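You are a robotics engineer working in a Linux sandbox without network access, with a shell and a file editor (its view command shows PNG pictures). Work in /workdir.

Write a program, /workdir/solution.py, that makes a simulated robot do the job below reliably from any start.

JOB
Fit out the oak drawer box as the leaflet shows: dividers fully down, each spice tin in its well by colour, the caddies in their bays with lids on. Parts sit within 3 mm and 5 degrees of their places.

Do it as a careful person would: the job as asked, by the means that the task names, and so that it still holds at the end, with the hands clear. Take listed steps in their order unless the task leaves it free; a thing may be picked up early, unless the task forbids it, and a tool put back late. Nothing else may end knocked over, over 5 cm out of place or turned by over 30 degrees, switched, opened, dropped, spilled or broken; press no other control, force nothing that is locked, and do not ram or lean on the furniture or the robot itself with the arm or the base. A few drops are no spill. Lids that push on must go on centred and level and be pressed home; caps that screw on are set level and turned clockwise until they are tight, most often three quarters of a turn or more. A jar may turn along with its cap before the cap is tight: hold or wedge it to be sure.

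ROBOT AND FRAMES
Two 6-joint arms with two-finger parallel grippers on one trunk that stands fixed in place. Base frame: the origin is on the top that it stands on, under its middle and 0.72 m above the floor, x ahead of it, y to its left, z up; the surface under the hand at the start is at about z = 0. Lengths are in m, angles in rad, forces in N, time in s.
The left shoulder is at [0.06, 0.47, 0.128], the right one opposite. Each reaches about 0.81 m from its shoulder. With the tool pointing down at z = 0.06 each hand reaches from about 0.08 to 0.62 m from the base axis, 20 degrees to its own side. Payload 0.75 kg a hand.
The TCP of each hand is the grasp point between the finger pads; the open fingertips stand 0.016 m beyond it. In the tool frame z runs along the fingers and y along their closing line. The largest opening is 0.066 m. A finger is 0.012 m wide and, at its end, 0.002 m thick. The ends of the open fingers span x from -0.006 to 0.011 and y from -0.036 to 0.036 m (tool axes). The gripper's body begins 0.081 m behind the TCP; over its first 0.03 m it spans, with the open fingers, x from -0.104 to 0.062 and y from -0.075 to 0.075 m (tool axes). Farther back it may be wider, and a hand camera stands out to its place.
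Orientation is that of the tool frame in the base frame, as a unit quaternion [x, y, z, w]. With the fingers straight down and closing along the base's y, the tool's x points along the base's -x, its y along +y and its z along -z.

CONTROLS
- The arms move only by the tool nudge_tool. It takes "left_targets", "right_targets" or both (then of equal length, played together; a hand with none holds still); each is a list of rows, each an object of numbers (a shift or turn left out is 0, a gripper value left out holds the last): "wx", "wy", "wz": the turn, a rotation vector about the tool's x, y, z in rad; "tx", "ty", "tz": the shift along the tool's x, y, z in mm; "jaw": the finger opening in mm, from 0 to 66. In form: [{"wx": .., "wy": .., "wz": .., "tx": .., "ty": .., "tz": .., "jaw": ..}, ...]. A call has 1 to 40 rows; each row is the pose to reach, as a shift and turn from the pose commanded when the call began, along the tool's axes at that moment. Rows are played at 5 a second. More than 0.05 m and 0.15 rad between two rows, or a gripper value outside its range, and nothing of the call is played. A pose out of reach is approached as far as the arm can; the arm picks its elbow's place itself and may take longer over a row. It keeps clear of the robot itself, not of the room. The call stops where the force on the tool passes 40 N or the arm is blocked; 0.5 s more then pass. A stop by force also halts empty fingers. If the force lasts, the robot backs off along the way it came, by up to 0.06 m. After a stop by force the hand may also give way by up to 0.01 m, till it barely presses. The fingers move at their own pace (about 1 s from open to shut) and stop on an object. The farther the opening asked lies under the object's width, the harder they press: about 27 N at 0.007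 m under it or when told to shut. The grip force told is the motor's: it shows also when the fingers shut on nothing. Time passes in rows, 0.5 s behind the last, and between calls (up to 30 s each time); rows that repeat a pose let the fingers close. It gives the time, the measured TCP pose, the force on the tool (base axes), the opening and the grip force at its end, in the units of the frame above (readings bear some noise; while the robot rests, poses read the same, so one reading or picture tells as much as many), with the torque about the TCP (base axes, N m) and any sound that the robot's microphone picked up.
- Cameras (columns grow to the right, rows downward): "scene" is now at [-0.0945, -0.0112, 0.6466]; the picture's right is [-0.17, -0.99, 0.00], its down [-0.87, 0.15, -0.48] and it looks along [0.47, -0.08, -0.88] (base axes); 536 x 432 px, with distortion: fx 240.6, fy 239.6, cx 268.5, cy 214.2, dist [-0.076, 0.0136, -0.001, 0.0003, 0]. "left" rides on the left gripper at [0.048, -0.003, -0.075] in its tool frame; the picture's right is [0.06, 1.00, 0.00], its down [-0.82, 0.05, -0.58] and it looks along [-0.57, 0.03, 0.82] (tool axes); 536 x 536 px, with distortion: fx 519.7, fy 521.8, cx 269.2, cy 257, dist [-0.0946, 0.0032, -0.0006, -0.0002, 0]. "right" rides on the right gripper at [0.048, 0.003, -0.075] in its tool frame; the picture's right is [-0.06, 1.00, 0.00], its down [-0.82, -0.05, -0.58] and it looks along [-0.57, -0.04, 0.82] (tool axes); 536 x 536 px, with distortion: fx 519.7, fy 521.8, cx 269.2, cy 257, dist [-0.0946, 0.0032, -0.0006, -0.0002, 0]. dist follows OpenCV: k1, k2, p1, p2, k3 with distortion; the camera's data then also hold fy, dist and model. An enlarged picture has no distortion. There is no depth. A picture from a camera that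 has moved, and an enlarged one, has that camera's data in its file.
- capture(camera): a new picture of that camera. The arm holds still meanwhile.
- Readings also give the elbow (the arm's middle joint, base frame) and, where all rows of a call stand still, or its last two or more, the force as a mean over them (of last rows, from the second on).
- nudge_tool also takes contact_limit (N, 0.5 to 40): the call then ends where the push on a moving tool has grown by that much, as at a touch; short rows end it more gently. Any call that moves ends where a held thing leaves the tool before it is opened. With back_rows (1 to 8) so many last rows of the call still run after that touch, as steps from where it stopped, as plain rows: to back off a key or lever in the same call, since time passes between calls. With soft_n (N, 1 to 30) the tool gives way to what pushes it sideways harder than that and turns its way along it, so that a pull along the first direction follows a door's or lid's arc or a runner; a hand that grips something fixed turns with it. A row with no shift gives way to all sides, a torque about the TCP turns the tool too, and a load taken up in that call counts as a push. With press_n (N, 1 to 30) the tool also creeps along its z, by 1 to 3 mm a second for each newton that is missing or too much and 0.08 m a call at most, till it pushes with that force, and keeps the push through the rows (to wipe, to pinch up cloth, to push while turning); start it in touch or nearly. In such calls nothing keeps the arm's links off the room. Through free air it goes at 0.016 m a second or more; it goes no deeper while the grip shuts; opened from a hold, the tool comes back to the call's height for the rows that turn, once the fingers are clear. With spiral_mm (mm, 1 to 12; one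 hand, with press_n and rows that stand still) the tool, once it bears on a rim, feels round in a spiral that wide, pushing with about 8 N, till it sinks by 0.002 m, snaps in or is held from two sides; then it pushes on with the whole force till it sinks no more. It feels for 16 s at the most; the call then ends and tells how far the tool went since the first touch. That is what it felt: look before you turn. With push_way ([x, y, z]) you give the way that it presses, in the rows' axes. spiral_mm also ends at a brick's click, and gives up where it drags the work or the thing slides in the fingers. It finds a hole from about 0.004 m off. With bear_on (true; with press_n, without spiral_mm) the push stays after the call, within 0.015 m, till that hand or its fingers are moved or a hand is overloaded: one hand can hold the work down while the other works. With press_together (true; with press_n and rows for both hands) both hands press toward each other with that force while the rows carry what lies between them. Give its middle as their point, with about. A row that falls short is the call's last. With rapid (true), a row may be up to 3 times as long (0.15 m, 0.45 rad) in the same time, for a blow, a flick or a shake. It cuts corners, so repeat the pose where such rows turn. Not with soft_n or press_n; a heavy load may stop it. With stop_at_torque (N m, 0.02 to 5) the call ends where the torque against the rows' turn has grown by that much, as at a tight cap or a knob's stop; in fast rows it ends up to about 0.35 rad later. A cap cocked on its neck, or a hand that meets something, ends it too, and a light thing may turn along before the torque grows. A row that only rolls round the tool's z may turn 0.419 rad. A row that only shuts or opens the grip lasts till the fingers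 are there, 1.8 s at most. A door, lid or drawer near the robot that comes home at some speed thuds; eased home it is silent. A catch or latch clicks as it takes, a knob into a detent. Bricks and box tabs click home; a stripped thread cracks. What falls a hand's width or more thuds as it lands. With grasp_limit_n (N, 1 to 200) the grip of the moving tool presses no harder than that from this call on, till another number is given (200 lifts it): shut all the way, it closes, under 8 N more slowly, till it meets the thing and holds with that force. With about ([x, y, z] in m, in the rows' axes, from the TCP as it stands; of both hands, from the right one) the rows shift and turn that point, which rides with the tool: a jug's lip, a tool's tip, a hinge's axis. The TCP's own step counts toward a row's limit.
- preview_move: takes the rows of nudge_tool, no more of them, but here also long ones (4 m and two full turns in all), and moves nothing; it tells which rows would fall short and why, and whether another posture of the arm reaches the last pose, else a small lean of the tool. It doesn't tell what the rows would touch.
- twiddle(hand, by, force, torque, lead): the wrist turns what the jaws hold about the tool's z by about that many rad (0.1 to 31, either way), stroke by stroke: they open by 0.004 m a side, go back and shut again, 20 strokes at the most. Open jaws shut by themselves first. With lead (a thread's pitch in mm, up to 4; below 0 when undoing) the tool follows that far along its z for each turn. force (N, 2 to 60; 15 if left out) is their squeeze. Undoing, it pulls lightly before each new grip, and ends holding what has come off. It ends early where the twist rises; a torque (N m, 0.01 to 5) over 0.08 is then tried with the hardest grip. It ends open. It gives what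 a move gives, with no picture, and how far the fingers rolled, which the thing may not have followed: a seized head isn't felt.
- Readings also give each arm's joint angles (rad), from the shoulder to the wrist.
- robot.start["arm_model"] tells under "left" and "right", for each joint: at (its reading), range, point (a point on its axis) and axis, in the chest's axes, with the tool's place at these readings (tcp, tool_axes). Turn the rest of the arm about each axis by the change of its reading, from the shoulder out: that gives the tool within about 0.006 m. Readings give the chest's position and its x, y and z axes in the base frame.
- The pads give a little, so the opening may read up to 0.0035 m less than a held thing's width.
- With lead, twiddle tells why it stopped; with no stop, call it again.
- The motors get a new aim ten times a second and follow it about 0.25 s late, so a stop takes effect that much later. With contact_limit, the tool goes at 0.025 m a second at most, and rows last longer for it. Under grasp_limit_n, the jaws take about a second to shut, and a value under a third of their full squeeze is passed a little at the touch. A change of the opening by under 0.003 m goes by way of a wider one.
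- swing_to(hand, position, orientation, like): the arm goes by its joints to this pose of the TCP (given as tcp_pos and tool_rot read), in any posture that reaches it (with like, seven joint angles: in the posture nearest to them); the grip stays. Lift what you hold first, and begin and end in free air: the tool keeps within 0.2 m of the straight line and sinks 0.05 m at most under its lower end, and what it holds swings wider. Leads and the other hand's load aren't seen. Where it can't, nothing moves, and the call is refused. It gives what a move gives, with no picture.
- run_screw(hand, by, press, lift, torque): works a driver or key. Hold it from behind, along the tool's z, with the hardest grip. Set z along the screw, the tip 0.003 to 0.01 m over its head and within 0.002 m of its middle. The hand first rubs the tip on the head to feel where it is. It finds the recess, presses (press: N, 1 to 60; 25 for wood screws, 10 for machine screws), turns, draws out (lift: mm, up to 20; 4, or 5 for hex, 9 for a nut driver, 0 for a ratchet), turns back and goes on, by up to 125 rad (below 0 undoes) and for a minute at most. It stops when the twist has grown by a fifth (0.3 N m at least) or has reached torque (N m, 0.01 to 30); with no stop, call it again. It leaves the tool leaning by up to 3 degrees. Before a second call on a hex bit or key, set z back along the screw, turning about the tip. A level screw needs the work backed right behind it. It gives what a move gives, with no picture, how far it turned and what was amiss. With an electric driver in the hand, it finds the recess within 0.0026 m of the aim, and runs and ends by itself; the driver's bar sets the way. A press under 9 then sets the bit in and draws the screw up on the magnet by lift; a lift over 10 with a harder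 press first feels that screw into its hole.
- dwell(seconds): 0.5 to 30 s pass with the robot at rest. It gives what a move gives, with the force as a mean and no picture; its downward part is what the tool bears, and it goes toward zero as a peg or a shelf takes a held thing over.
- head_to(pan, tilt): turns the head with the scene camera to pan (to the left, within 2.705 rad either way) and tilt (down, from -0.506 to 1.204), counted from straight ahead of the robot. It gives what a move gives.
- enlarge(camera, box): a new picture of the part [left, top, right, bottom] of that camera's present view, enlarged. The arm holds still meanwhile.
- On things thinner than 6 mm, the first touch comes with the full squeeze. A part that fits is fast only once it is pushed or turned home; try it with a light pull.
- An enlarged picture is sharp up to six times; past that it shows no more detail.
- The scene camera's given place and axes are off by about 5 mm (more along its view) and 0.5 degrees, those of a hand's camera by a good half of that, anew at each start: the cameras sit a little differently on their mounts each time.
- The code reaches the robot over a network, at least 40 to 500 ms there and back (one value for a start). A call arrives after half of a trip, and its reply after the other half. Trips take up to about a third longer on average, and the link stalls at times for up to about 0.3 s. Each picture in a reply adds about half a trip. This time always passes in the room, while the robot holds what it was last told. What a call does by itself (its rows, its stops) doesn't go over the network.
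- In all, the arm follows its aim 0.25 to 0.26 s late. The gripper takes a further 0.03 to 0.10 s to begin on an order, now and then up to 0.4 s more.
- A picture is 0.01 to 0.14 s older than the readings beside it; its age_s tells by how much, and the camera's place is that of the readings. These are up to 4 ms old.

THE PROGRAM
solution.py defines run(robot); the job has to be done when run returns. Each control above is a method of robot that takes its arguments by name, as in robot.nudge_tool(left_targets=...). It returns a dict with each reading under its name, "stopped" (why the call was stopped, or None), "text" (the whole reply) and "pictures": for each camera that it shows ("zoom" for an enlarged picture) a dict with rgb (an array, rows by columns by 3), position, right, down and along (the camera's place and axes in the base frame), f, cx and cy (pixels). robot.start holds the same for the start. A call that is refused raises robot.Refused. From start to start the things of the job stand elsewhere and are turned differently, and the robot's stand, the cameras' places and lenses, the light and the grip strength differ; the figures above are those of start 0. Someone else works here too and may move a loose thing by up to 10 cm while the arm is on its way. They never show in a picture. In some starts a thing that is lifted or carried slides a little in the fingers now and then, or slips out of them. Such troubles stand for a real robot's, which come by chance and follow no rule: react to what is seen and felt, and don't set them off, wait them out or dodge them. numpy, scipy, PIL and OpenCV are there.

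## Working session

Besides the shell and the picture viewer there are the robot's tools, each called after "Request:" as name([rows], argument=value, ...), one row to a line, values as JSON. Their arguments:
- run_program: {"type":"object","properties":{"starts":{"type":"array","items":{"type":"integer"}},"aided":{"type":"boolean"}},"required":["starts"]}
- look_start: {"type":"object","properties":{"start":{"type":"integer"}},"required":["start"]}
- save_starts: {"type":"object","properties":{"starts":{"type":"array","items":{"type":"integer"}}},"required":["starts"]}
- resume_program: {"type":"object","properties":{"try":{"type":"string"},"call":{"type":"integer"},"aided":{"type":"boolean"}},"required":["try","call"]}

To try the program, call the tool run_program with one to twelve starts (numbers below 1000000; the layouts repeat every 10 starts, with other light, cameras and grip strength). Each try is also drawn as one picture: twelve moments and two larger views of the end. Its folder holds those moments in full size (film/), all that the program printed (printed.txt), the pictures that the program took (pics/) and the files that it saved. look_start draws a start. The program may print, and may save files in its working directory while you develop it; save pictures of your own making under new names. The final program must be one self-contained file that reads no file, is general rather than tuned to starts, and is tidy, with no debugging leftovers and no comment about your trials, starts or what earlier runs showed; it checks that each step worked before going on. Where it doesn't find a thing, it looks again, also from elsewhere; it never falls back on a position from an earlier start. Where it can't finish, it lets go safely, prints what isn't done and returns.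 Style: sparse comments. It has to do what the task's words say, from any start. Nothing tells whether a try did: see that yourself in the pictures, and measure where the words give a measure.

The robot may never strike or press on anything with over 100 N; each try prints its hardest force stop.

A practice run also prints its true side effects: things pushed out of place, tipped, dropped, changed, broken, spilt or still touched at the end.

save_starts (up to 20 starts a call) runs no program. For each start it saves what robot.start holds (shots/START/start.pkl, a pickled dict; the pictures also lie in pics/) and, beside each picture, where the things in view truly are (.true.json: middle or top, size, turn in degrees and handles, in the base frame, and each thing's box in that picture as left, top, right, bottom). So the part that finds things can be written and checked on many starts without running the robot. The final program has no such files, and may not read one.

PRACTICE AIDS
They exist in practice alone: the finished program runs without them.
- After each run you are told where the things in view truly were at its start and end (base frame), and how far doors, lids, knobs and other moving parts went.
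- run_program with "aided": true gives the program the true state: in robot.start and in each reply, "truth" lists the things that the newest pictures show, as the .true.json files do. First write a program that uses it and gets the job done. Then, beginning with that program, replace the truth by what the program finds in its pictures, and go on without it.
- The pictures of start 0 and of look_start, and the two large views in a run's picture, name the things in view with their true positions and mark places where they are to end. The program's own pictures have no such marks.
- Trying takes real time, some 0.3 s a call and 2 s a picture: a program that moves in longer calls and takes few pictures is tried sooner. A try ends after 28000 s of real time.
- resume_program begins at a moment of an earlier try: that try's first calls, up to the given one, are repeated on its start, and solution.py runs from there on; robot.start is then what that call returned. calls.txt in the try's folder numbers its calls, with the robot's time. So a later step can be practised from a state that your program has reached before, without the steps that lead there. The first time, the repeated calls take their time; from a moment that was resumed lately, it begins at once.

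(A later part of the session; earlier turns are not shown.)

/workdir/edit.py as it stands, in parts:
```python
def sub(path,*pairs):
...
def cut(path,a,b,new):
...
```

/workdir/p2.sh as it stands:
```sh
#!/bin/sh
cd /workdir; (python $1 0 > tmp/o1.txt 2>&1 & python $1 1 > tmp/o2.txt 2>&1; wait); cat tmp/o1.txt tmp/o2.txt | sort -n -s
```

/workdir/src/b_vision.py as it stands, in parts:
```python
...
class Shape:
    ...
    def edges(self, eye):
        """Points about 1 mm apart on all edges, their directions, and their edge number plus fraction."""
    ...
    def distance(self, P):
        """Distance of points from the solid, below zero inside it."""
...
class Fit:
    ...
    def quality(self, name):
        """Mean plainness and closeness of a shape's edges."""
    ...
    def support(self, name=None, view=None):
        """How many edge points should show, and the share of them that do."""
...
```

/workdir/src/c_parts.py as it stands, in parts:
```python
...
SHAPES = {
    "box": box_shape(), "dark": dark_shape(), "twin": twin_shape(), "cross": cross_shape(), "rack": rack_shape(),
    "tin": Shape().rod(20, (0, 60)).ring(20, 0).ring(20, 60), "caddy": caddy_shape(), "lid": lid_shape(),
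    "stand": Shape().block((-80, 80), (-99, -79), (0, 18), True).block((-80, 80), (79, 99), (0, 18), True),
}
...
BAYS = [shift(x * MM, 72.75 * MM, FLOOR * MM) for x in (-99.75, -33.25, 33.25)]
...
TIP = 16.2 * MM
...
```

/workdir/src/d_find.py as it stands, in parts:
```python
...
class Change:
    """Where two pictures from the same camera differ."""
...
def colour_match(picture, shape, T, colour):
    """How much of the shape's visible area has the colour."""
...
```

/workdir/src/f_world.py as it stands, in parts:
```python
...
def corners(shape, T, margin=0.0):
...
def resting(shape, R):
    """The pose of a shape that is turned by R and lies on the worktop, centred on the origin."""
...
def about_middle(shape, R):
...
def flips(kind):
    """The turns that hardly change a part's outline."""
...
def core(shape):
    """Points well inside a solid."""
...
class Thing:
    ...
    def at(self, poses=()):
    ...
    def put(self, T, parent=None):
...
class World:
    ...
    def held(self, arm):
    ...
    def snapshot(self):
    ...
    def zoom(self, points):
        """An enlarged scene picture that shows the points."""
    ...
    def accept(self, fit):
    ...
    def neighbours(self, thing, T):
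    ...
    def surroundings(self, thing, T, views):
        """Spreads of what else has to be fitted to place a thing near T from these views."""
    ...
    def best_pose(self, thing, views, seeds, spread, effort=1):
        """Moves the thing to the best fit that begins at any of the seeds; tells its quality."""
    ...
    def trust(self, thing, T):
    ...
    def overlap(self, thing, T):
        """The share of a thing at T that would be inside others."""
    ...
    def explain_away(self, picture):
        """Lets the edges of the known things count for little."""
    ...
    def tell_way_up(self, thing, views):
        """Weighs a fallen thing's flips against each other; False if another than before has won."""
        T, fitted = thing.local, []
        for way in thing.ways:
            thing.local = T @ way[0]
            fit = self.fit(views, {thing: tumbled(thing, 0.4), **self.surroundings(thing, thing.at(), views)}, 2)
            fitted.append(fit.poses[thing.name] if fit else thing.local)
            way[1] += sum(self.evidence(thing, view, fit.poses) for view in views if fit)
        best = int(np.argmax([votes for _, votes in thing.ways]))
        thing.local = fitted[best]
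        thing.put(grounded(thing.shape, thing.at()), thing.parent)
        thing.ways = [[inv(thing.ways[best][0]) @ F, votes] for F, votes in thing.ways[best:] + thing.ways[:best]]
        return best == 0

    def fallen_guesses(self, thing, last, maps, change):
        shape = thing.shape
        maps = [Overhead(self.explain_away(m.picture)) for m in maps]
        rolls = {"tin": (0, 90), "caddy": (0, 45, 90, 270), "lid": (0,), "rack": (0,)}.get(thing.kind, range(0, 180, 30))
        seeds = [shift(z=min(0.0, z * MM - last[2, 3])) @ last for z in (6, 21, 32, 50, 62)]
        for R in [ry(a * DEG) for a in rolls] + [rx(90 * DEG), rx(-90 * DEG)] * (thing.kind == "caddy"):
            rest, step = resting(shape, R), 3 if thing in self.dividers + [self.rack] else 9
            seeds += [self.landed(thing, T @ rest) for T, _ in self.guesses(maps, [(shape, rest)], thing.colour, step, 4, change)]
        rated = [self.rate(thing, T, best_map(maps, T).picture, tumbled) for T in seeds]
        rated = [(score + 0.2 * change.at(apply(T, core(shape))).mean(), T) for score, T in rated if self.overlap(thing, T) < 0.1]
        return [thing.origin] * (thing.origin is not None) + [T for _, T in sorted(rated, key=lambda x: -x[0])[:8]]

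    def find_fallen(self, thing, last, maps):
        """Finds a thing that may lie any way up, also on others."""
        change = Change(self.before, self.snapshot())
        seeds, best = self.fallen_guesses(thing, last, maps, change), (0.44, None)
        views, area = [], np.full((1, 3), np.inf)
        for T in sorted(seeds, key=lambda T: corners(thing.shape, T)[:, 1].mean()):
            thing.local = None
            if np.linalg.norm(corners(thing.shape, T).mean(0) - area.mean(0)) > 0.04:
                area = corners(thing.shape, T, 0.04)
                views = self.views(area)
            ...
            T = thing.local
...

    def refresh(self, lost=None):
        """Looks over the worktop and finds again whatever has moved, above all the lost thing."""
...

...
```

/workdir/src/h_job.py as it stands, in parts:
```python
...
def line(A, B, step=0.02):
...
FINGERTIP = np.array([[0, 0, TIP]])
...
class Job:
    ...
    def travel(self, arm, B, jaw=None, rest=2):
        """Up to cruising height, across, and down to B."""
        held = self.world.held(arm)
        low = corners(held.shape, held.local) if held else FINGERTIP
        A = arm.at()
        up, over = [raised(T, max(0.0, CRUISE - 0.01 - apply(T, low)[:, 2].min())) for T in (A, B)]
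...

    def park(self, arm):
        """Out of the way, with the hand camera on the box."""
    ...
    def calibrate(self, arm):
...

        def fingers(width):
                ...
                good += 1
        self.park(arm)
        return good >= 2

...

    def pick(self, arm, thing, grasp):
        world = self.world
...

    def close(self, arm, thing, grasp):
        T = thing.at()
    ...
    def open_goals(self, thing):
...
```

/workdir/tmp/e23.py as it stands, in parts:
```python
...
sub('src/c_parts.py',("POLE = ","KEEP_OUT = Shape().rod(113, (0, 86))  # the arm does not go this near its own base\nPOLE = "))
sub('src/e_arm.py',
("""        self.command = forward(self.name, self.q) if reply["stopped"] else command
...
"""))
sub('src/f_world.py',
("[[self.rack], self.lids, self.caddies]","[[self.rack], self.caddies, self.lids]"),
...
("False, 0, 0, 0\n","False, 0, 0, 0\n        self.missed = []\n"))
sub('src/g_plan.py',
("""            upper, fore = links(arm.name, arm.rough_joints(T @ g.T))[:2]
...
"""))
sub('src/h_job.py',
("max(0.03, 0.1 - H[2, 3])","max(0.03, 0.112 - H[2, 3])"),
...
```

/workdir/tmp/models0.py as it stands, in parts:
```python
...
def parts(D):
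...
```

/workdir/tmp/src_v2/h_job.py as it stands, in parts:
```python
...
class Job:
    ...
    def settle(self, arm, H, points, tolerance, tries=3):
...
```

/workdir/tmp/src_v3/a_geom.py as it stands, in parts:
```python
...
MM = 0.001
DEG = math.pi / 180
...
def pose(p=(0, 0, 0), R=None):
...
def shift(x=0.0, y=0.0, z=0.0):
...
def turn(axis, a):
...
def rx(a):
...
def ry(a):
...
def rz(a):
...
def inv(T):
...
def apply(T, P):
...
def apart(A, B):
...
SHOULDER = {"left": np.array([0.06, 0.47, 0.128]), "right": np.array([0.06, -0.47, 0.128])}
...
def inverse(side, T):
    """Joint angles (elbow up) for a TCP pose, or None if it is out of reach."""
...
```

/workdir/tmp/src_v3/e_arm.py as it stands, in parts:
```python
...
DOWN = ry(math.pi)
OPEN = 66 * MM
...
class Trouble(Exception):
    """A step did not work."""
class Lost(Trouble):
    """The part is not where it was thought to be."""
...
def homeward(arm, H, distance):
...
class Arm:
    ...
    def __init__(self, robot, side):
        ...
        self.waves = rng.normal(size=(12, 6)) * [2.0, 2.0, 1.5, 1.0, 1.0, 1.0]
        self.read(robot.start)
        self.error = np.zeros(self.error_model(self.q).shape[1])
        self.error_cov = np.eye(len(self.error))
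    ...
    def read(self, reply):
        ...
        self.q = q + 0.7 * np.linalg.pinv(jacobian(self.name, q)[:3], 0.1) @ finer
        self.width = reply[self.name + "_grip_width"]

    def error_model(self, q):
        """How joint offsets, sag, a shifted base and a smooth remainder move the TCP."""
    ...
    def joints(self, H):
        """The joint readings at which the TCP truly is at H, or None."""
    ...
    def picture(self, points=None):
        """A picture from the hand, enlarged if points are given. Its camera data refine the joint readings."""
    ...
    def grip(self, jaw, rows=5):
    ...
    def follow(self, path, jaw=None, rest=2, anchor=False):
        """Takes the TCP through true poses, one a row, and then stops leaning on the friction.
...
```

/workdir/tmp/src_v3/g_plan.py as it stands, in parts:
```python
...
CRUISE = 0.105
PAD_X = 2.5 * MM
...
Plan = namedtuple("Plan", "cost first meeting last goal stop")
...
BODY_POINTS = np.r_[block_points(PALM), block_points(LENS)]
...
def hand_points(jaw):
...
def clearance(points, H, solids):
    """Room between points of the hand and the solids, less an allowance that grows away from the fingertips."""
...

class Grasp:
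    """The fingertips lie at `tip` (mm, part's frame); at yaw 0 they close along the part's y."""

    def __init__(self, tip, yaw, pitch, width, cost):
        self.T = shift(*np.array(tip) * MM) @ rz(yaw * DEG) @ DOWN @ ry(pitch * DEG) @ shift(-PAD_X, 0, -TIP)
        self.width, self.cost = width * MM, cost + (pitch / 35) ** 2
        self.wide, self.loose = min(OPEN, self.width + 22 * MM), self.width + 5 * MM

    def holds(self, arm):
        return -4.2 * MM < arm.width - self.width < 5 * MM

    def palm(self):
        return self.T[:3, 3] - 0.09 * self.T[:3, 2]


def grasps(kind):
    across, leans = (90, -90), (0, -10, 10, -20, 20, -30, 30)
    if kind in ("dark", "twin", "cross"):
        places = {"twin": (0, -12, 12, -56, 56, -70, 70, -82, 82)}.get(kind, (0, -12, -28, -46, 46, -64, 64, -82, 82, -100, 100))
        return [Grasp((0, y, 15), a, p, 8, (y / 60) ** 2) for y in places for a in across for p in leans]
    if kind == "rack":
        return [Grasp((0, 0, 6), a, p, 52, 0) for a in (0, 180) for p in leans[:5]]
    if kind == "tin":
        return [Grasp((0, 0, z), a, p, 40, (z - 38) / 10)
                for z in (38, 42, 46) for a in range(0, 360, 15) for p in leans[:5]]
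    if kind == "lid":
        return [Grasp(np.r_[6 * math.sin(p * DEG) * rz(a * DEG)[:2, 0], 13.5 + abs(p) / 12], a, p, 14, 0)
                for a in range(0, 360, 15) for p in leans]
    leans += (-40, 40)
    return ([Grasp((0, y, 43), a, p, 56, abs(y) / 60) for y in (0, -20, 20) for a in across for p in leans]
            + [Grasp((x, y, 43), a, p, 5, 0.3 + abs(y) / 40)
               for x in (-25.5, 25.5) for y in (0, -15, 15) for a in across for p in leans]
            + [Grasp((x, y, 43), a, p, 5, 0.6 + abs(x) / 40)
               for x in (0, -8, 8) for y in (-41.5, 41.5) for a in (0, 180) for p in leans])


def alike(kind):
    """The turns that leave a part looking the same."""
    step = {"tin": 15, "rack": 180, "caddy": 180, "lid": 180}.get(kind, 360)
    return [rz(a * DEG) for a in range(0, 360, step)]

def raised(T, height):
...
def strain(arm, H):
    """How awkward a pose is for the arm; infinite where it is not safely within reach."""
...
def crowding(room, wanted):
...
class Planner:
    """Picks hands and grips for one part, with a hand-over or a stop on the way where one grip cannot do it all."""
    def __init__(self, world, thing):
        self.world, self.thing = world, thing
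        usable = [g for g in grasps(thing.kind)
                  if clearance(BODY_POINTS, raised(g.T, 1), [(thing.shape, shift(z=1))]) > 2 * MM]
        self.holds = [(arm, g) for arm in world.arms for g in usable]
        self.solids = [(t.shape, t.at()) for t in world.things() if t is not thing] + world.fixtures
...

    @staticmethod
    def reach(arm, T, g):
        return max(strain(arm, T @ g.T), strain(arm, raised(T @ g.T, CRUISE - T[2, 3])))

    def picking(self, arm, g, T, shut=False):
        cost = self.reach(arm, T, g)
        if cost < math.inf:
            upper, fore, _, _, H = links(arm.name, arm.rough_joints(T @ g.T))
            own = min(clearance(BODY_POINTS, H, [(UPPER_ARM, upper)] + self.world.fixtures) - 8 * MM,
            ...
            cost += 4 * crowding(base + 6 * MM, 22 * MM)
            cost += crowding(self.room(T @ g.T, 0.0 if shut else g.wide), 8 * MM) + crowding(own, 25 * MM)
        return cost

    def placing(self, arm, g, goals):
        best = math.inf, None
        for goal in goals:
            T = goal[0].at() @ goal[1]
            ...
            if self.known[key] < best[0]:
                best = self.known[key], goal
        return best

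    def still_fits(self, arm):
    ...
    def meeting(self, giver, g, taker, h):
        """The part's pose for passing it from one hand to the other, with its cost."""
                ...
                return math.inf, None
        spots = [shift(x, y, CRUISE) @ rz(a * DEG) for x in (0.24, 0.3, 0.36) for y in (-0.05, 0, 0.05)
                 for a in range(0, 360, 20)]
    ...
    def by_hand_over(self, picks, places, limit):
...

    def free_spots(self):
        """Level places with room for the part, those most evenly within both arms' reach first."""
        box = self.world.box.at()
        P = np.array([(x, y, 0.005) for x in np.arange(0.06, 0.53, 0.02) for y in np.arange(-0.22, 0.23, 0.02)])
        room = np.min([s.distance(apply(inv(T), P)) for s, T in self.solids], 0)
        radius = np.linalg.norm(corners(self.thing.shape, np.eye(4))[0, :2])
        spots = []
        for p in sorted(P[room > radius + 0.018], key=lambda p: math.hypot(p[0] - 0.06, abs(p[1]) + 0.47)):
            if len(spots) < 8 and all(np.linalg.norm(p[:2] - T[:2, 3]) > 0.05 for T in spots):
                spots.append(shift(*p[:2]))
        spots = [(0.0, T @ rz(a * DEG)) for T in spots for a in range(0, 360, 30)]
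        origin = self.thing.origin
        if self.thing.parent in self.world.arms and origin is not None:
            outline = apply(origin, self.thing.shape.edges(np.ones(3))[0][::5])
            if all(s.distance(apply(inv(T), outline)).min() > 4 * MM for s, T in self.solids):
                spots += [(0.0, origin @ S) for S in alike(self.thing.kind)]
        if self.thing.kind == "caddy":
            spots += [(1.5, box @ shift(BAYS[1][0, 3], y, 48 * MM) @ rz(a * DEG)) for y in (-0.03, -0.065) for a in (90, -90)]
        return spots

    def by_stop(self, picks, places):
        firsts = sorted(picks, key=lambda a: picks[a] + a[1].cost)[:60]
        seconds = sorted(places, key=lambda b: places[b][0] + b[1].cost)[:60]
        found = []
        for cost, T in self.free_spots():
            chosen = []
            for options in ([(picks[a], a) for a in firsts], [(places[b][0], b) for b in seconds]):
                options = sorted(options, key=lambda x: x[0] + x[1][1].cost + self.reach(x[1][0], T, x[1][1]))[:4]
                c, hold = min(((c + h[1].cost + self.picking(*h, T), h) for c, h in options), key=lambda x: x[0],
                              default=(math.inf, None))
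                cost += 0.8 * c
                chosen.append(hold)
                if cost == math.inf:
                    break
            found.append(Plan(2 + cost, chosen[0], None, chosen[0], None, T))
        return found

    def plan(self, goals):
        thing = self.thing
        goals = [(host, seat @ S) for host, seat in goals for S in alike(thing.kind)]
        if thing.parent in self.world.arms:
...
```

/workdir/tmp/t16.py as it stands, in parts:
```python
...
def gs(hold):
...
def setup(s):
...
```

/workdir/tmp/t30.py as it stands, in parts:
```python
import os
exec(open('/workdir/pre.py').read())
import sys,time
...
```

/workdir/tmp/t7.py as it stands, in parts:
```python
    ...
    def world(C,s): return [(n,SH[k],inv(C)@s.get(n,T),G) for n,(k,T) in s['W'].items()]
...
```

```bash
cd /workdir; python - <<'E'
from edit import *
cut('src/f_world.py','    def find_fallen(','    def refresh(','''    def inspect(self, thing, seeds, change):
        """Looks closely at guesses that lie near each other; gives the best score and its pose."""
        thing.local = None
        views = self.views(corners(thing.shape, seeds[0], 0.04))
        fit = self.fit(views, self.surroundings(thing, seeds[0], views), 2)
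        if fit and fit.support()[1] > 0.55:
            self.accept(fit)
        views = [self.explain_away(view) for view in views]

        def scored(seed):
            score = self.best_pose(thing, views, [seed @ F for F in flips(thing.kind)], tumbled, 3)
            T = thing.local
            score *= min(1.0, colour_match(views[0], thing.shape, T, thing.colour) / 0.2) * self.trust(thing, T)
            back = thing.origin is not None and apart(T, thing.origin)[0] < 8 * MM
            score += 0.15 * max(back, change.at(apply(T, core(thing.shape))).mean()) - 0.03 * (np.abs(T[2, :3]).max() < 0.99)
            return score * (self.overlap(thing, T) < 0.1), T

        best = max(map(scored, seeds), key=lambda x: x[0])
        rolled = [best[1] @ about_middle(thing.shape, ry(a * DEG)) for a in (-50, -25, 25, 50) if 0.4 < best[0] < 0.6]
        return max([best, *map(scored, rolled)], key=lambda x: x[0])

    def find_fallen(self, thing, last, maps):
        """Finds a thing that may lie any way up, also on others."""
        change = Change(self.before, self.snapshot())
        groups = {}
        for T in self.fallen_guesses(thing, last, maps, change):
            middle = tuple(corners(thing.shape, T).mean(0))
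            groups.setdefault(next((m for m in groups if math.dist(m, middle) < 0.045), middle), []).append(T)
        found = [self.inspect(thing, seeds, change) for seeds in list(groups.values())[:4]]
        thing.local = max(found + [(0.42, None)], key=lambda x: x[0])[1]

''')
sub('src/f_world.py',('''        return [thing.origin] * (thing.origin is not None) + [T for _, T in sorted(rated, key=lambda x: -x[0])[:8]]''',
'''        best = [T for _, T in sorted(rated, key=lambda x: -x[0])]
        return best[:1] + [thing.origin] * (thing.origin is not None) + best[1:8]'''))

# ---- planner
cut('src/g_plan.py','class Grasp:','def alike(','''class Grasp:
    """The fingertips lie at `tip` (mm, part's frame), or `deeper` than that; at yaw 0 they close along the part's y."""

    def __init__(self, tip, yaw, pitch, width, cost, deeper=0):
        self.T = pose(np.array(tip) * MM) @ rz(yaw * DEG) @ DOWN @ ry(pitch * DEG) @ shift(-PAD_X, 0, deeper * MM - TIP)
        self.width, self.cost = width * MM, cost + (pitch / 35) ** 2
        self.wide, self.loose = min(OPEN, self.width + 22 * MM), self.width + 5 * MM

    def turned(self, F):
        """The same grip on another side of the part."""
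        other = copy.copy(self)
        other.T = F @ self.T
        return other

    def holds(self, arm):
        return -4.2 * MM < arm.width - self.width < 5 * MM

    def palm(self):
        return self.T[:3, 3] - 0.09 * self.T[:3, 2]

    def from_above(self, T):
        return T[2, :3] @ self.T[:3, 2] < -0.5


ACROSS, ALONG = (90, -90), (0, 180)


def grasps(kind):
    leans = (0, -10, 10, -20, 20, -30, 30)
    if kind in ("dark", "twin", "cross"):
        places = {"twin": (0, -12, 12, -56, 56, -70, 70, -82, 82)}.get(kind, (0, -12, -28, -46, 46, -64, 64, -82, 82, -100, 100))
        return [Grasp((0, y, 15), a, p, 8, (y / 60) ** 2) for y in places for a in ACROSS for p in leans]
    if kind == "rack":
        return [Grasp((0, 0, 6), a, p, 52, 0) for a in ALONG for p in leans[:5]]
    if kind == "tin":
        return [Grasp((0, 0, z), a, p, 40, (z - 38) / 10)
                for z in (38, 42, 46) for a in range(0, 360, 15) for p in leans[:5]]
    if kind == "lid":
        return [Grasp(np.r_[6 * math.sin(p * DEG) * rz(a * DEG)[:2, 0], 13.5 + abs(p) / 12], a, p, 14, 0)
                for a in range(0, 360, 15) for p in leans]
    leans += (-40, 40)
    return ([Grasp((0, y, 43), a, p, 56, abs(y) / 60) for y in (0, -20, 20) for a in ACROSS for p in leans]
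            + [Grasp((x, y, 43), a, p, 5, 0.3 + abs(y) / 40)
               for x in (-25.5, 25.5) for y in (0, -15, 15) for a in ACROSS for p in leans]
            + [Grasp((x, y, 43), a, p, 5, 0.6 + abs(x) / 40)
               for x in (0, -8, 8) for y in (-41.5, 41.5) for a in ALONG for p in leans])


def rescue_grasps(kind):
    """Grips for a part that has fallen over: slanting ones to stand it up, and others to shift it as it lies."""
    slants, quarter = (-55, -45, -35, 35, 45, 55), about_middle(SHAPES[kind], ry(90 * DEG))
    if kind == "caddy":
        outer = [Grasp((0, y, 40), a, p, 55, 1 + abs(y) / 60) for y in (0, -22, 22) for a in ACROSS for p in (0, -20, 20, -45, 45)]
        return ([Grasp((x, y, 42), a, p, 5, 0.6) for x in (-10, 10) for y in (-41.5, 41.5) for a in ALONG for p in slants]
                + [g.turned(F) for g in outer for F in flips(kind)])
    if kind == "tin":
        out = [Grasp((0, 0, 40), a, p, 40, 0, 7) for a in ACROSS + ALONG for p in slants]
        out += [Grasp((0, 0, 30), a, p, 40, 1, 7).turned(quarter) for a in ALONG for p in (0, -20, 20)]
    elif kind in ("dark", "twin", "cross"):
        out = [Grasp((0, y, z), a, p, 40, abs(y) / 15 + z / 20).turned(quarter)
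               for y in (0, -14) for z in (17.3, 12) for a in ACROSS for p in (0, -10, 10)]
        for g in out:
            g.wide = 50 * MM
    else:
        out = []
    return [g.turned(F) for g in out for F in flips(kind)[:2]]


def upright(T):
    return T[2, 2] > 0.9


def before_grip(T, g, height):
    """Where the hand comes from: from above, or along its fingers if the part is not upright."""
    H = T @ g.T
    return raised(H, height) if upright(T) else H @ shift(z=height / H[2, 2])


''')
sub('src/g_plan.py',
('''        usable = [g for g in grasps(thing.kind)
                  if clearance(BODY_POINTS, raised(g.T, 1), [(thing.shape, shift(z=1))]) > 2 * MM]
''','''        usable = [g for g in grasps(thing.kind) + (rescue_grasps(thing.kind) if thing.ways else [])
                  if clearance(hand_points(g.wide), raised(g.T, 1), [(thing.shape, shift(z=1))]) > 1.5 * MM]
'''),
('''        return max(strain(arm, T @ g.T), strain(arm, raised(T @ g.T, CRUISE - T[2, 3])))
''','''        if not g.from_above(T):
            return math.inf
        poses = [T @ g.T, raised(T @ g.T, CRUISE - T[2, 3])] + ([] if upright(T) else [before_grip(T, g, 0.075)])
        return max(strain(arm, H) for H in poses)
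'''),
('''            cost += crowding(self.room(T @ g.T, 0.0 if shut else g.wide), 8 * MM) + crowding(own, 25 * MM)
''','''            cost += crowding(self.room(T @ g.T, 0.0 if shut else g.wide), 8 * MM) + crowding(own, 25 * MM)
            if not upright(T):
                cost += max(crowding(self.room(before_grip(T, g, height), g.wide), 5 * MM) for height in (0.02, 0.045))
'''),
('''        spots = [shift(x, y, CRUISE) @ rz(a * DEG) for x''','''        between = -g.T[:3, 2] - h.T[:3, 2]
        roll = ry(-math.atan2(between[0], between[2]))
        spots = [shift(x, y, CRUISE) @ rz(a * DEG) @ roll for x'''),
('''    def placing(self, arm, g, goals):
        best = math.inf, None
''','''    @staticmethod
    def overhang(arm, g):
        """Grows steeply as the part's weight gets the leverage to turn it in the fingers."""
        return (abs(apply(g.T, (PAD_X, 0, TIP))[1]) / (2.7 * MM * arm.squeeze)) ** 8

    def placing(self, arm, g, goals):
        best = math.inf, None
'''),
('''                best = self.known[key], goal
        return best
''','''                best = self.known[key], goal
        return best[0] + self.overhang(arm, g), best[1]
'''),
)
cut('src/g_plan.py','    def free_spots(',None,'''    def free_spots(self):
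        """Level places with room for the part: those most evenly within both arms' reach, and its old place."""
        thing, box = self.thing, self.world.box.at()
        P = np.array([(x, y, 0.005) for x in np.arange(0.06, 0.53, 0.02) for y in np.arange(-0.22, 0.23, 0.02)])
        P = sorted(P, key=lambda p: math.hypot(p[0] - 0.06, abs(p[1]) + 0.47))
        if thing.ways:
            old = corners(thing.shape, thing.origin if thing.parent in self.world.arms else thing.at()).mean(0)
            P = [(old[0] + x, old[1] + y, 0.005) for x, y in ((0, 0), (-0.06, 0), (0, 0.06), (0, -0.06))] + P
        P = np.array(P)
        room = np.min([s.distance(apply(inv(T), P)) for s, T in self.solids], 0)
        radius = np.linalg.norm(corners(thing.shape, np.eye(4))[0, :2])
        spots = []
        for p in P[room > radius + 0.018]:
            if len(spots) < 8 + 4 * bool(thing.ways) and all(np.linalg.norm(p[:2] - T[:2, 3]) > 0.05 for T in spots):
                spots.append(shift(*p[:2]))
        spots = [(0.0, T @ rz(a * DEG)) for T in spots for a in range(0, 360, 30)]
        if thing.ways:
            sides = [resting(thing.shape, turn(axis, a * DEG)) for axis in (1, 0)[:1 + (thing.kind == "caddy")] for a in ACROSS]
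            spots += [(8.0, T @ side) for _, T in spots for side in sides]
        elif thing.parent in self.world.arms and thing.origin is not None:
            outline = apply(thing.origin, thing.shape.edges(np.ones(3))[0][::5])
            if all(s.distance(apply(inv(T), outline)).min() > 4 * MM for s, T in self.solids):
                spots += [(0.0, thing.origin @ S) for S in alike(thing.kind)]
        if thing.kind == "caddy":
            spots += [(1.5, box @ shift(BAYS[1][0, 3], y, 48 * MM) @ rz(a * DEG)) for y in (-0.03, -0.065) for a in ACROSS]
        return spots

    def by_stop(self, picks, places):
        """Plans that set the part down where it can next be gripped for its place, or for standing it up."""
        placers = {hold: cost for hold, (cost, _) in places.items() if cost < math.inf}
        righters = {hold: 0.0 for hold in self.holds if hold[1].from_above(np.eye(4))}
        outer = {hold: cost for hold, cost in picks.items() if hold[1].width > 0.03}
        ranked = [sorted(((c + h[1].cost, h) for h, c in costs.items()), key=lambda x: x[0])
                  for costs in (picks, placers, outer, righters)]
        found = []
        for cost, T in self.free_spots():
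            chosen = []
            for options in ranked[:2] if upright(T) else ranked[2:]:
                if cost < min([math.inf] + [p.cost - 2 for p in found]):
                    options = [x for x in options if x[1][1].from_above(T)][:60]
                    options = sorted(options, key=lambda x: x[0] + self.reach(x[1][0], T, x[1][1]))[:4]
                    c, hold = min(((c + self.picking(*h, T), h) for c, h in options), key=lambda x: x[0], default=(math.inf, None))
                    cost += 0.8 * c
                    chosen.append(hold)
            if len(chosen) == 2:
                found.append(Plan(2 + cost, chosen[0], None, chosen[0], None, T))
        return found

    def plan(self, goals):
        thing = self.thing
        goals = [(host, seat @ S) for host, seat in goals for S in alike(thing.kind)]
        if thing.parent in self.world.arms:
            picks = {(thing.parent, thing.grasp): 0.0}
        else:
            T = thing.at()
            picks = {(arm, g): self.picking(arm, g, T) + self.overhang(arm, g)
                     + 1.5 * sum(np.less(apart(T @ g.T, H), (0.012, 0.2)).all() for H in thing.missed) for arm, g in self.holds}
        picks = {hold: cost for hold, cost in picks.items() if cost < math.inf}
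        places = {hold: self.placing(*hold, goals) for hold in picks}
        spent = 30 * (thing.failures >= 2)
        plans = [Plan(picks[h] + h[1].cost + cost + spent, h, None, h, goal, None) for h, (cost, goal) in places.items()]
        direct = min([math.inf] + [p.cost for p in plans])
        if direct > (20 if thing.stops or thing.parent else 4.5):
            places = {hold: self.placing(*hold, goals) for hold in self.holds}
            if thing in self.world.dividers:
                places = {hold: place if place[0] < math.inf else (12 + self.overhang(*hold), None)
                          for hold, place in places.items() if hold[1].from_above(np.eye(4))}
                plans += self.by_hand_over(picks, places, direct)
            else:
                plans += self.by_stop(picks, places)
        best = min(plans, key=lambda p: p.cost, default=None)
        if best is None or best.cost == math.inf:
            raise Trouble("no way to grip it")
        return best
''')
sub('src/e_arm.py',
('''        self.read(robot.start)
''','''        self.squeeze = 15.0
        self.read(robot.start)
'''),
('''        self.width = reply[self.name + "_grip_width"]
''','''        self.width = reply[self.name + "_grip_width"]
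        self.squeeze = max(self.squeeze, reply[self.name + "_grip_force"])
'''))
E
cat tmp/t16.py; grep -h "grip 0.0 ->" runs/020_start5[09]/log.txt | head -5; grep -h " grip " runs/020_start57/log.txt | awk '{printf "%s%s>%s:%s ",$2,$4,$6,$7}' | cut -c1-900
```

```text
exec(open('/workdir/pre.py').read())
def gs(hold):
    a,g=hold; tip=apply(g.T,[PAD_X,0,TIP])*1e3; return f"{a.name[0].upper()}({tip[0]:.0f},{tip[1]:.0f},{tip[2]:.0f}|{math.degrees(math.asin(g.T[2,0])):.0f})"
def setup(s):
    L=pickle.load(open(f'runs/007_start{s}/log.pkl','rb')); j=Job(FakeRobot()); w=j.world; w.head=Picture(L['scene'])
    for t in L['truth']:
        k=kind_of(t['name']); c=[x for x in [w.box]+w.parts if x.local is None and x.kind==k and (k!='tin' or x.colour in t['name'])]
        if c: c[0].put(tpose(t))
    w.stand.put(w.dividers[0].at()@shift(-.06,0,-.006)); return j,w
for s in map(int,sys.argv[1:]):
    j,w=setup(s); o=[]; t0=time.time()
    for t in w.parts:
        if t.local is None: continue
        goals=j.open_goals(t); t1=time.time()
        if not goals: continue
        try:
            P=Planner(w,t).plan(goals)
            if P.stop is not None:
                o.append(f"{gs(P.first)}STOP{(P.stop[:3,3]*100).round().astype(int)}{P.cost:.1f}"); t.put(P.stop); t.stops=1; P=Planner(w,t).plan(goals)
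            c,a,T,b,goal,_=P
            if t.kind not in('tin','lid','rack','caddy') or c>3.5: o.append(f"{t.name[:3]}:{gs(a)}"+('' if T is None else f">{gs(b)}@{yaw_of(T)/DEG:.0f}")+f"{c:.1f}"+(f"[{time.time()-t1:.0f}s]" if time.time()-t1>4 else ''))
        except Trouble: o.append(t.name[:3]+':NONE'); goal=goals[0]
        t.host,t.seat=goal; t.put(t.place(),w.box); t.done=True
    print(s,round(time.time()-t0),' '.join(o).replace('-0,','0,').replace('-0)','0)').replace('(0,0,','(').replace(',15|','|'))
  47     l grip 0.0 -> 6.9  33N
  61     r grip 0.0 -> 6.9  34N
  92     l grip 0.0 -> 7.2  32N
 125     l grip 0.0 -> 7.2  33N
 166     l grip 0.0 -> 7.2  34N
l0.0>7.0:24N r0.0>7.0:24N l30.0>30.0:0N l66.0>65.9:0N r13.0>12.9:0N r66.0>65.5:0N l0.0>7.4:24N l13.0>13.3:0N l66.0>65.9:0N l0.0>7.4:24N l66.0>65.9:0N l0.0>7.4:24N l13.0>13.3:0N l66.0>65.9:0N l0.0>7.4:24N l13.0>13.3:0N l66.0>65.9:0N r40.0>49.6:22N r57.0>56.6:0N r66.0>65.9:0N r28.0>38.9:24N r45.0>44.8:0N r66.0>65.9:0N r28.0>38.5:24N r45.0>45.1:0N r66.0>65.9:0N r28.0>38.9:24N r45.0>44.4:0N r66.0>65.5:0N r28.0>38.5:24N r45.0>45.1:0N r66.0>65.9:0N r28.0>38.9:24N r45.0>44.8:0N r66.0>65.9:0N l0.0>4.1:24N l10.0>10.0:0N l66.0>65.9:0N l0.0>4.1:24N l10.0>10.0:0N l66.0>65.9:0N l44.0>55.1:24N l61.0>61.1:0N l66.0>65.9:0N r0.0>4.1:24N r10.0>10.0:0N r66.0>65.9:0N r2.0>13.3:24N r19.0>19.2:0N r66.0>65.9:0N r2.0>13.3:24N r19.0>19.2:0N r66.0>65.9:0N r2.0>13.3:24N r19.0>19.2:0N r66.0>65.9:0N 
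```

```bash
cd /workdir; python - <<'E'
from edit import *
cut('src/h_job.py','    def pick(self','    def close(self','''    def aim(self, arm, thing):
        """Makes sure through the hand camera that the thing lies as planned, and where exactly."""
        world, planned = self.world, thing.at()
        views = [arm.picture()]
        if thing.ways:
            views.append(world.zoom(corners(thing.shape, planned, 0.02)))
            world.tell_way_up(thing, views)
        fit = world.fit(views, {thing: thing.spread, **world.surroundings(thing, planned, views)}, 2)
        if not fit or fit.quality(thing.name) < (0.33 if thing.troubles else 0.42):
            world.refuted.append((thing.kind, planned))
            raise Lost("it is not where it was")
        others = [t.name for t in world.neighbours(thing, planned)]
        if thing.troubles % 2 == 0 and any(fit.support(name)[0] > 40 and fit.quality(name) < 0.25 for name in others):
            raise Trouble("something near it has moved")
        world.accept(fit)
        if apart(thing.at(), planned)[1] > 0.3:
            raise Trouble("it lies another way up")

    def pick(self, arm, thing, grasp):
        self.world.before = self.world.snapshot()
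        height = max(0.03, (0.112 if upright(thing.at()) else 0.1) - (thing.at() @ grasp.T)[2, 3])
        view = before_grip(thing.at(), grasp, height)
        aside = shift(*(view[:3, :3] @ (0.025, 0, -0.03))[:2]) @ view
        if upright(thing.at()) and strain(arm, aside) < math.inf and clearance(BODY_POINTS, aside, self.world.fixtures) > 0.02:
            view = aside
        thing.missed.append(thing.at() @ grasp.T)
        self.travel(arm, view, OPEN)
        self.aim(arm, thing)
        if thing.parent is None:
            thing.origin = thing.at()
        above, near, H = [before_grip(thing.at(), grasp, h) for h in (height, 0.03, 0)]
        arm.follow(line(arm.at(), above) + line(above, near), grasp.wide)
        arm.settle(near, FINGERTIP, 2 * MM)
        arm.follow(line(near, H, 0.008))
        self.close(arm, thing, grasp)
        thing.missed.clear()

''')
sub('src/f_world.py',('''        """Weighs a fallen thing's flips against each other; False if another than before has won."""''','''        """Weighs a fallen thing's flips against each other and takes the likeliest."""'''),('''        return best == 0
''',''))
sub('src/h_job.py',
('''        low = corners(held.shape, held.local) if held else FINGERTIP
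''','''        low = np.r_[corners(held.shape, held.local) if held else FINGERTIP, BODY_POINTS]
'''),
('''        self.park(arm)
        return good >= 2''','''        arm.grip(0.0, 3)  # tells how hard the fingers can squeeze
        self.park(arm)
        return good >= 2'''))
sub('src/g_plan.py',('''        if thing.ways:
            old = corners(thing.shape, thing.origin if thing.parent in self.world.arms else thing.at()).mean(0)
''','''        held = thing.parent in self.world.arms
        lay = thing.origin if held else thing.at()
        if not upright(lay):
            old = corners(thing.shape, lay).mean(0)
'''),('''len(spots) < 8 + 4 * bool(thing.ways)''','''len(spots) < (8 if upright(lay) else 11)'''),
('''        if thing.ways:
            sides''','''        if not upright(lay):
            sides'''),
('''        elif thing.parent in self.world.arms and thing.origin is not None:
            outline = apply(thing.origin, ''','''        elif held:
            outline = apply(lay, '''),('''(0.0, thing.origin @ S)''','''(0.0, lay @ S)'''))
sub('tmp/t16.py',("    w.stand.put(","    for a in w.arms: a.squeeze=float(os.environ.get('SQ',30))\n    w.stand.put("),("def gs(","import os\ndef gs("))
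E
export OMP_NUM_THREADS=1 OPENBLAS_NUM_THREADS=1; (SQ=20 python tmp/t16.py 20 22 24 25 26 27 28 29 > tmp/o1.txt 2>&1 & SQ=33 python tmp/t16.py 20 22 24 25 26 27 28 29 > tmp/o2.txt 2>&1; wait); cat tmp/o1.txt tmp/o2.txt | cut -c1-330
```

```text
20 33 dar:L(0,-28|10)>R(0,46|30)@-1605.2 twi:L(0,-12|-20)2.0 cro:L(0,-12|-20)2.8 cro:L(0,-28|30)>R(0,46|10)@1604.3 L(43|-10)STOP[12 -6  0]2.7 L(43|-10)STOP[12  0  0]3.5
22 21 dar:L(15|-30)4.4 twi:L(15|0)0.5 cro:L(15|0)1.0 cro:L(15|0)1.0
24 29 dar:L(0,46|10)>R(0,-28|30)@05.0 twi:L(0,56|20)>R(0,-12|30)@-207.1 cro:L(0,46|-20)2.7 cro:L(0,46|30)2.7 L(-26,0,43|0)STOP[12  6  0]2.9
25 39 dar:L(0,-28|-20)2.4 twi:L(0,56|20)>R(0,-12|30)@-207.0 cro:L(0,-28|-10)1.1 cro:L(0,-12|-20)0.8 L(43|-20)STOP[  8 -10   0]3.0 L(43|0)STOP[14 10  0]3.2 L(43|0)STOP[14 10  0]3.3
26 29 dar:R(0,-12|-30)3.8 twi:L(0,-12|-10)1.3 cro:L(0,-28|-10)2.0 cro:L(0,-28|30)>R(0,46|10)@1604.5 cad:L(0,-42,43|-20)3.6 L(43|0)STOP[ 8 10  0]3.3
27 26 dar:L(0,-28|10)>R(0,46|30)@-1605.1 twi:L(0,-12|-20)1.6 cro:L(15|-10)1.7 cro:L(0,-46|30)3.7 cad:L(0,-42,43|-20)3.8 L(43|0)STOP[10  8  0]2.7
28 40 dar:L(0,-12|-20)1.3 twi:L(0,56|20)>R(0,-12|30)@-206.9 cro:L(0,-28|-20)2.1 cro:L(0,-46|30)3.0 L(43|0)STOP[12  0  0]2.6 L(43|-20)STOP[12 -6  0]3.2 L(43|0)STOP[12  0  0]3.2
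29 28 dar:L(0,46|10)>R(0,-28|30)@05.2 twi:L(0,-12|0)0.6 cro:L(15|0)1.0 cro:L(15|0)0.9 R(0,-20,43|-30)STOP[  6 -12   0]3.6
20 33 dar:L(0,-64|0)>R(0,64|10)@-1604.7 twi:L(0,-12|-20)2.0 cro:L(0,-12|-20)2.8 cro:L(0,-28|30)>R(0,46|10)@1604.1 L(43|-10)STOP[12 -6  0]2.7 L(43|-10)STOP[12  0  0]3.4
22 21 dar:L(15|-30)4.4 twi:L(15|0)0.5 cro:L(15|0)1.0 cro:L(15|0)1.0
24 29 dar:L(0,-64|0)>R(0,64|10)@-1604.7 twi:L(0,-56|0)>R(0,56|20)@1804.5 cro:L(0,46|-20)2.2 cro:L(0,46|30)2.1 L(-26,0,43|0)STOP[12  6  0]2.9
25 40 dar:L(0,-46|-20)2.0 twi:L(0,56|10)>R(0,-56|10)@-204.7 cro:L(0,-28|-10)1.1 cro:L(0,-12|-20)0.8 L(43|-20)STOP[  8 -10   0]3.0 L(43|0)STOP[14 10  0]3.1 L(43|0)STOP[14 10  0]3.2
26 29 dar:R(0,-12|-30)3.8 twi:L(0,-12|-10)1.3 cro:L(0,-28|-10)2.0 cro:L(0,-46|30)>R(0,46|10)@1604.1 L(43|0)STOP[ 8 10  0]3.3
27 26 dar:L(0,-64|0)>R(0,64|10)@-1604.7 twi:L(0,-12|-20)1.6 cro:L(15|-10)1.7 cro:L(0,-46|30)3.1 cad:L(0,-42,43|-20)3.5 L(43|0)STOP[10  8  0]2.7
28 41 dar:L(0,-12|-20)1.3 twi:L(0,56|10)>R(0,-56|10)@-204.6 cro:L(0,-46|-20)2.1 cro:L(0,-46|30)2.5 L(43|0)STOP[12  0  0]2.6 L(43|-20)STOP[12 -6  0]3.2 L(43|0)STOP[12  0  0]3.0
29 27 dar:L(0,-64|0)>R(0,64|10)@-1604.8 twi:L(0,-12|0)0.6 cro:L(15|0)1.0 cro:L(15|0)0.9 R(0,-20,43|-30)STOP[  6 -12   0]3.6
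```

```bash
cd /workdir; sed -n '1,/^for s in/p' tmp/t16.py | sed '$d' > tmp/t31.py; cat >> tmp/t31.py <<'E'
rng=np.random.default_rng(int(sys.argv[1]))
def dry(j,arm,B):
    rows=[]; arm.play=lambda P,J:rows.extend(P); arm.swing=lambda T:None
    A=arm.at(); j.travel(arm,B); arm.q=arm.joints(B); Q=np.array([inverse(arm.name,T) for T in [A]+rows])
    st=np.array([apart(a,b) for a,b in zip(rows,rows[1:])]).max(0)
    return '' if st[0]<.05 and st[1]<.15 and np.abs(np.diff(Q,axis=0)).max()<.3 else f'!{st[1]:.2f},{np.abs(np.diff(Q,axis=0)).max():.2f}'
for s in range(20+int(sys.argv[1]),30,2):
  o=[]
  for kind in os.environ.get('K','caddy caddy tin div').split():
    j,w=setup(s); t={'caddy':w.caddies[rng.integers(3)],'tin':w.tins[rng.integers(5)],'div':w.dividers[rng.integers(4)]}[kind]
    for x in w.parts[:w.parts.index(t)]:
        if x.local is not None: x.host,x.seat=j.open_goals(x)[0]; x.put(x.place(),w.box); x.done=True
    for a in w.arms: a.q=a.joints(shift(.24,SHOULDER[a.name][1],.27)@DOWN); a.command=a.at()
    t.origin=t.at(); t.ways=[[F,0] for F in flips(t.kind)]; mode=rng.choice(['side']*4+['end','down']) if kind=='caddy' else 'side'
    while True:
        R={'side':ry(rng.choice([-1,1])*math.pi/2),'end':rx(math.pi/2),'down':ry(math.pi)}[mode]
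        T=shift(*t.origin[:2,3]+rng.normal(size=2)*(.04 if kind!='div' else .12))@rz(rng.uniform(0,6.3))@resting(t.shape,R)
        if w.overlap(t,T)==0 and T[0,3]>0.03: break
    t.put(T); line_=f"{t.name[:3]}-{mode}{np.rint(T[:2,3]*100).astype(int)}:"; t0=time.time()
    for _ in range(4):
        try:
            P=Planner(w,t).plan(j.open_goals(t)); arm,g=P.first
            if t.parent is not arm:
                line_+=dry(j,arm,before_grip(t.at(),g,.075)); arm.q=arm.joints(t.at()@g.T); t.origin=t.at(); t.parent,t.local,t.grasp=arm,inv(g.T),g
            line_+=f" {arm.name[0]}{g.width*1e3:.0f}"
            if P.meeting is not None:
                line_+=dry(j,arm,P.meeting@g.T); arm,g=P.last; line_+='>'+gs(P.last)+dry(j,arm,homeward(arm,P.meeting@g.T@shift(z=-.05),.12)); arm.q=arm.joints(P.meeting@g.T); t.parent,t.local,t.grasp=arm,inv(g.T),g
            line_+=f"/{P.cost:.0f}"
            if P.stop is not None: line_+=dry(j,arm,P.stop@g.T)+('U' if upright(P.stop) else 'S'); t.put(P.stop); t.stops+=1
            if P.goal is not None: line_+=dry(j,arm,raised(P.goal[0].at()@P.goal[1]@g.T,.07))+' OK'; break
        except Trouble as e: line_+=' FAIL '+str(e)[:12]; break
    o.append(line_+f' {time.time()-t0:.0f}s')
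  print(s,' | '.join(o),flush=True)
E
export OMP_NUM_THREADS=1 OPENBLAS_NUM_THREADS=1; timeout 570 ./p2.sh tmp/t31.py | sed 's/  */ /g'
```

```text
20 cad-side[56 38]: l5/5U r5/1 OK 5s | cad-down[21 32]: l55/13S r56/4U r56/1 OK 17s | bla-side[ 13 -34]: FAIL no way to gr 2s | dar-side[36 16]: FAIL no way to gr 1s
21 cad-down[39 38]: l55/13S r5/5U r5/2 OK 15s | cad-side[39 44]: l55/13S l5/6U r56/2 OK 16s | gre-side[ 38 -45]: r40/13S r40/7 OK 7s | twi-side[53 25]: l40>R(0,56,15|-10)/6 OK 3s
22 cad-side[63 33]: l5/5U r5/1 OK 5s | cad-end[52 47]: l56/4U r5/1 OK 6s | whi-side[ 38 -34]: r40/4U r40/1 OK 7s | cro-side[24 48]: l40>R(0,46,15|-0)/6 OK 2s
23 cad-side[31 40]: l55/13S l5/5U r56/1 OK 22s | cad-side[24 58]: l55/13S l5/5U r56/1 OK 12s | gre-side[ 36 -31]: r40/5U r40/1 OK 5s | cro-side[20 31]: l40>R(0,-46,15|-10)/7 OK 2s
24 cad-down[57 33]: l55/13S r56/4U r56/1 OK 17s | cad-side[24 42]: l55/13S l5/5U r5/1 OK 18s | red-side[ 46 -38]: r40/6U r40/2 OK 5s | cro-side[35 20]: l40>R(0,46,15|10)/6 OK 2s
25 cad-side[54 36]: l5/5U r56/1 OK 6s | cad-down[21 31]: l55/13S r56/4U r5/1 OK 14s | red-side[ 44 -40]: r40/6U r40/2 OK 6s | cro-side[ 5 30]: l40>R(0,-46,15|10)/6 OK 2s
26 cad-side[ 6 28]: r5/6U r5/2 OK 5s | cad-down[28 31]: l55/13S r56/5U r5/2 OK 10s | bla-side[ 6 -30]: r40/13S l40/5U r40/2 OK 9s | cro-side[ 3 20]: FAIL no way to gr 1s
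27 cad-side[32 24]: l5/5U r56/1 OK 6s | cad-side[29 46]: l55/13S l5/5U r5/1 OK 16s | bla-side[ 28 -46]: r40/14S l40/5U r40/2 OK 12s | twi-side[63 1]: FAIL no way to gr 0s
28 cad-side[ 9 33]: l5/5U r5/1 OK 8s | cad-end[58 20]: l55/13S r56/4U r56/1 OK 17s | gre-side[ 33 -41]: r40/12S l40/5 OK 9s | cro-side[71 10]: FAIL no way to gr 1s
29 cad-side[50 48]: l5/5U l56/1 OK 8s | cad-side[25 53]: l55/13S l5/5U r5/1 OK 15s | bla-side[ 26 -33]: r40/13S r40/5 OK 5s | cro-side[68 41]: FAIL no way to gr 1s
```

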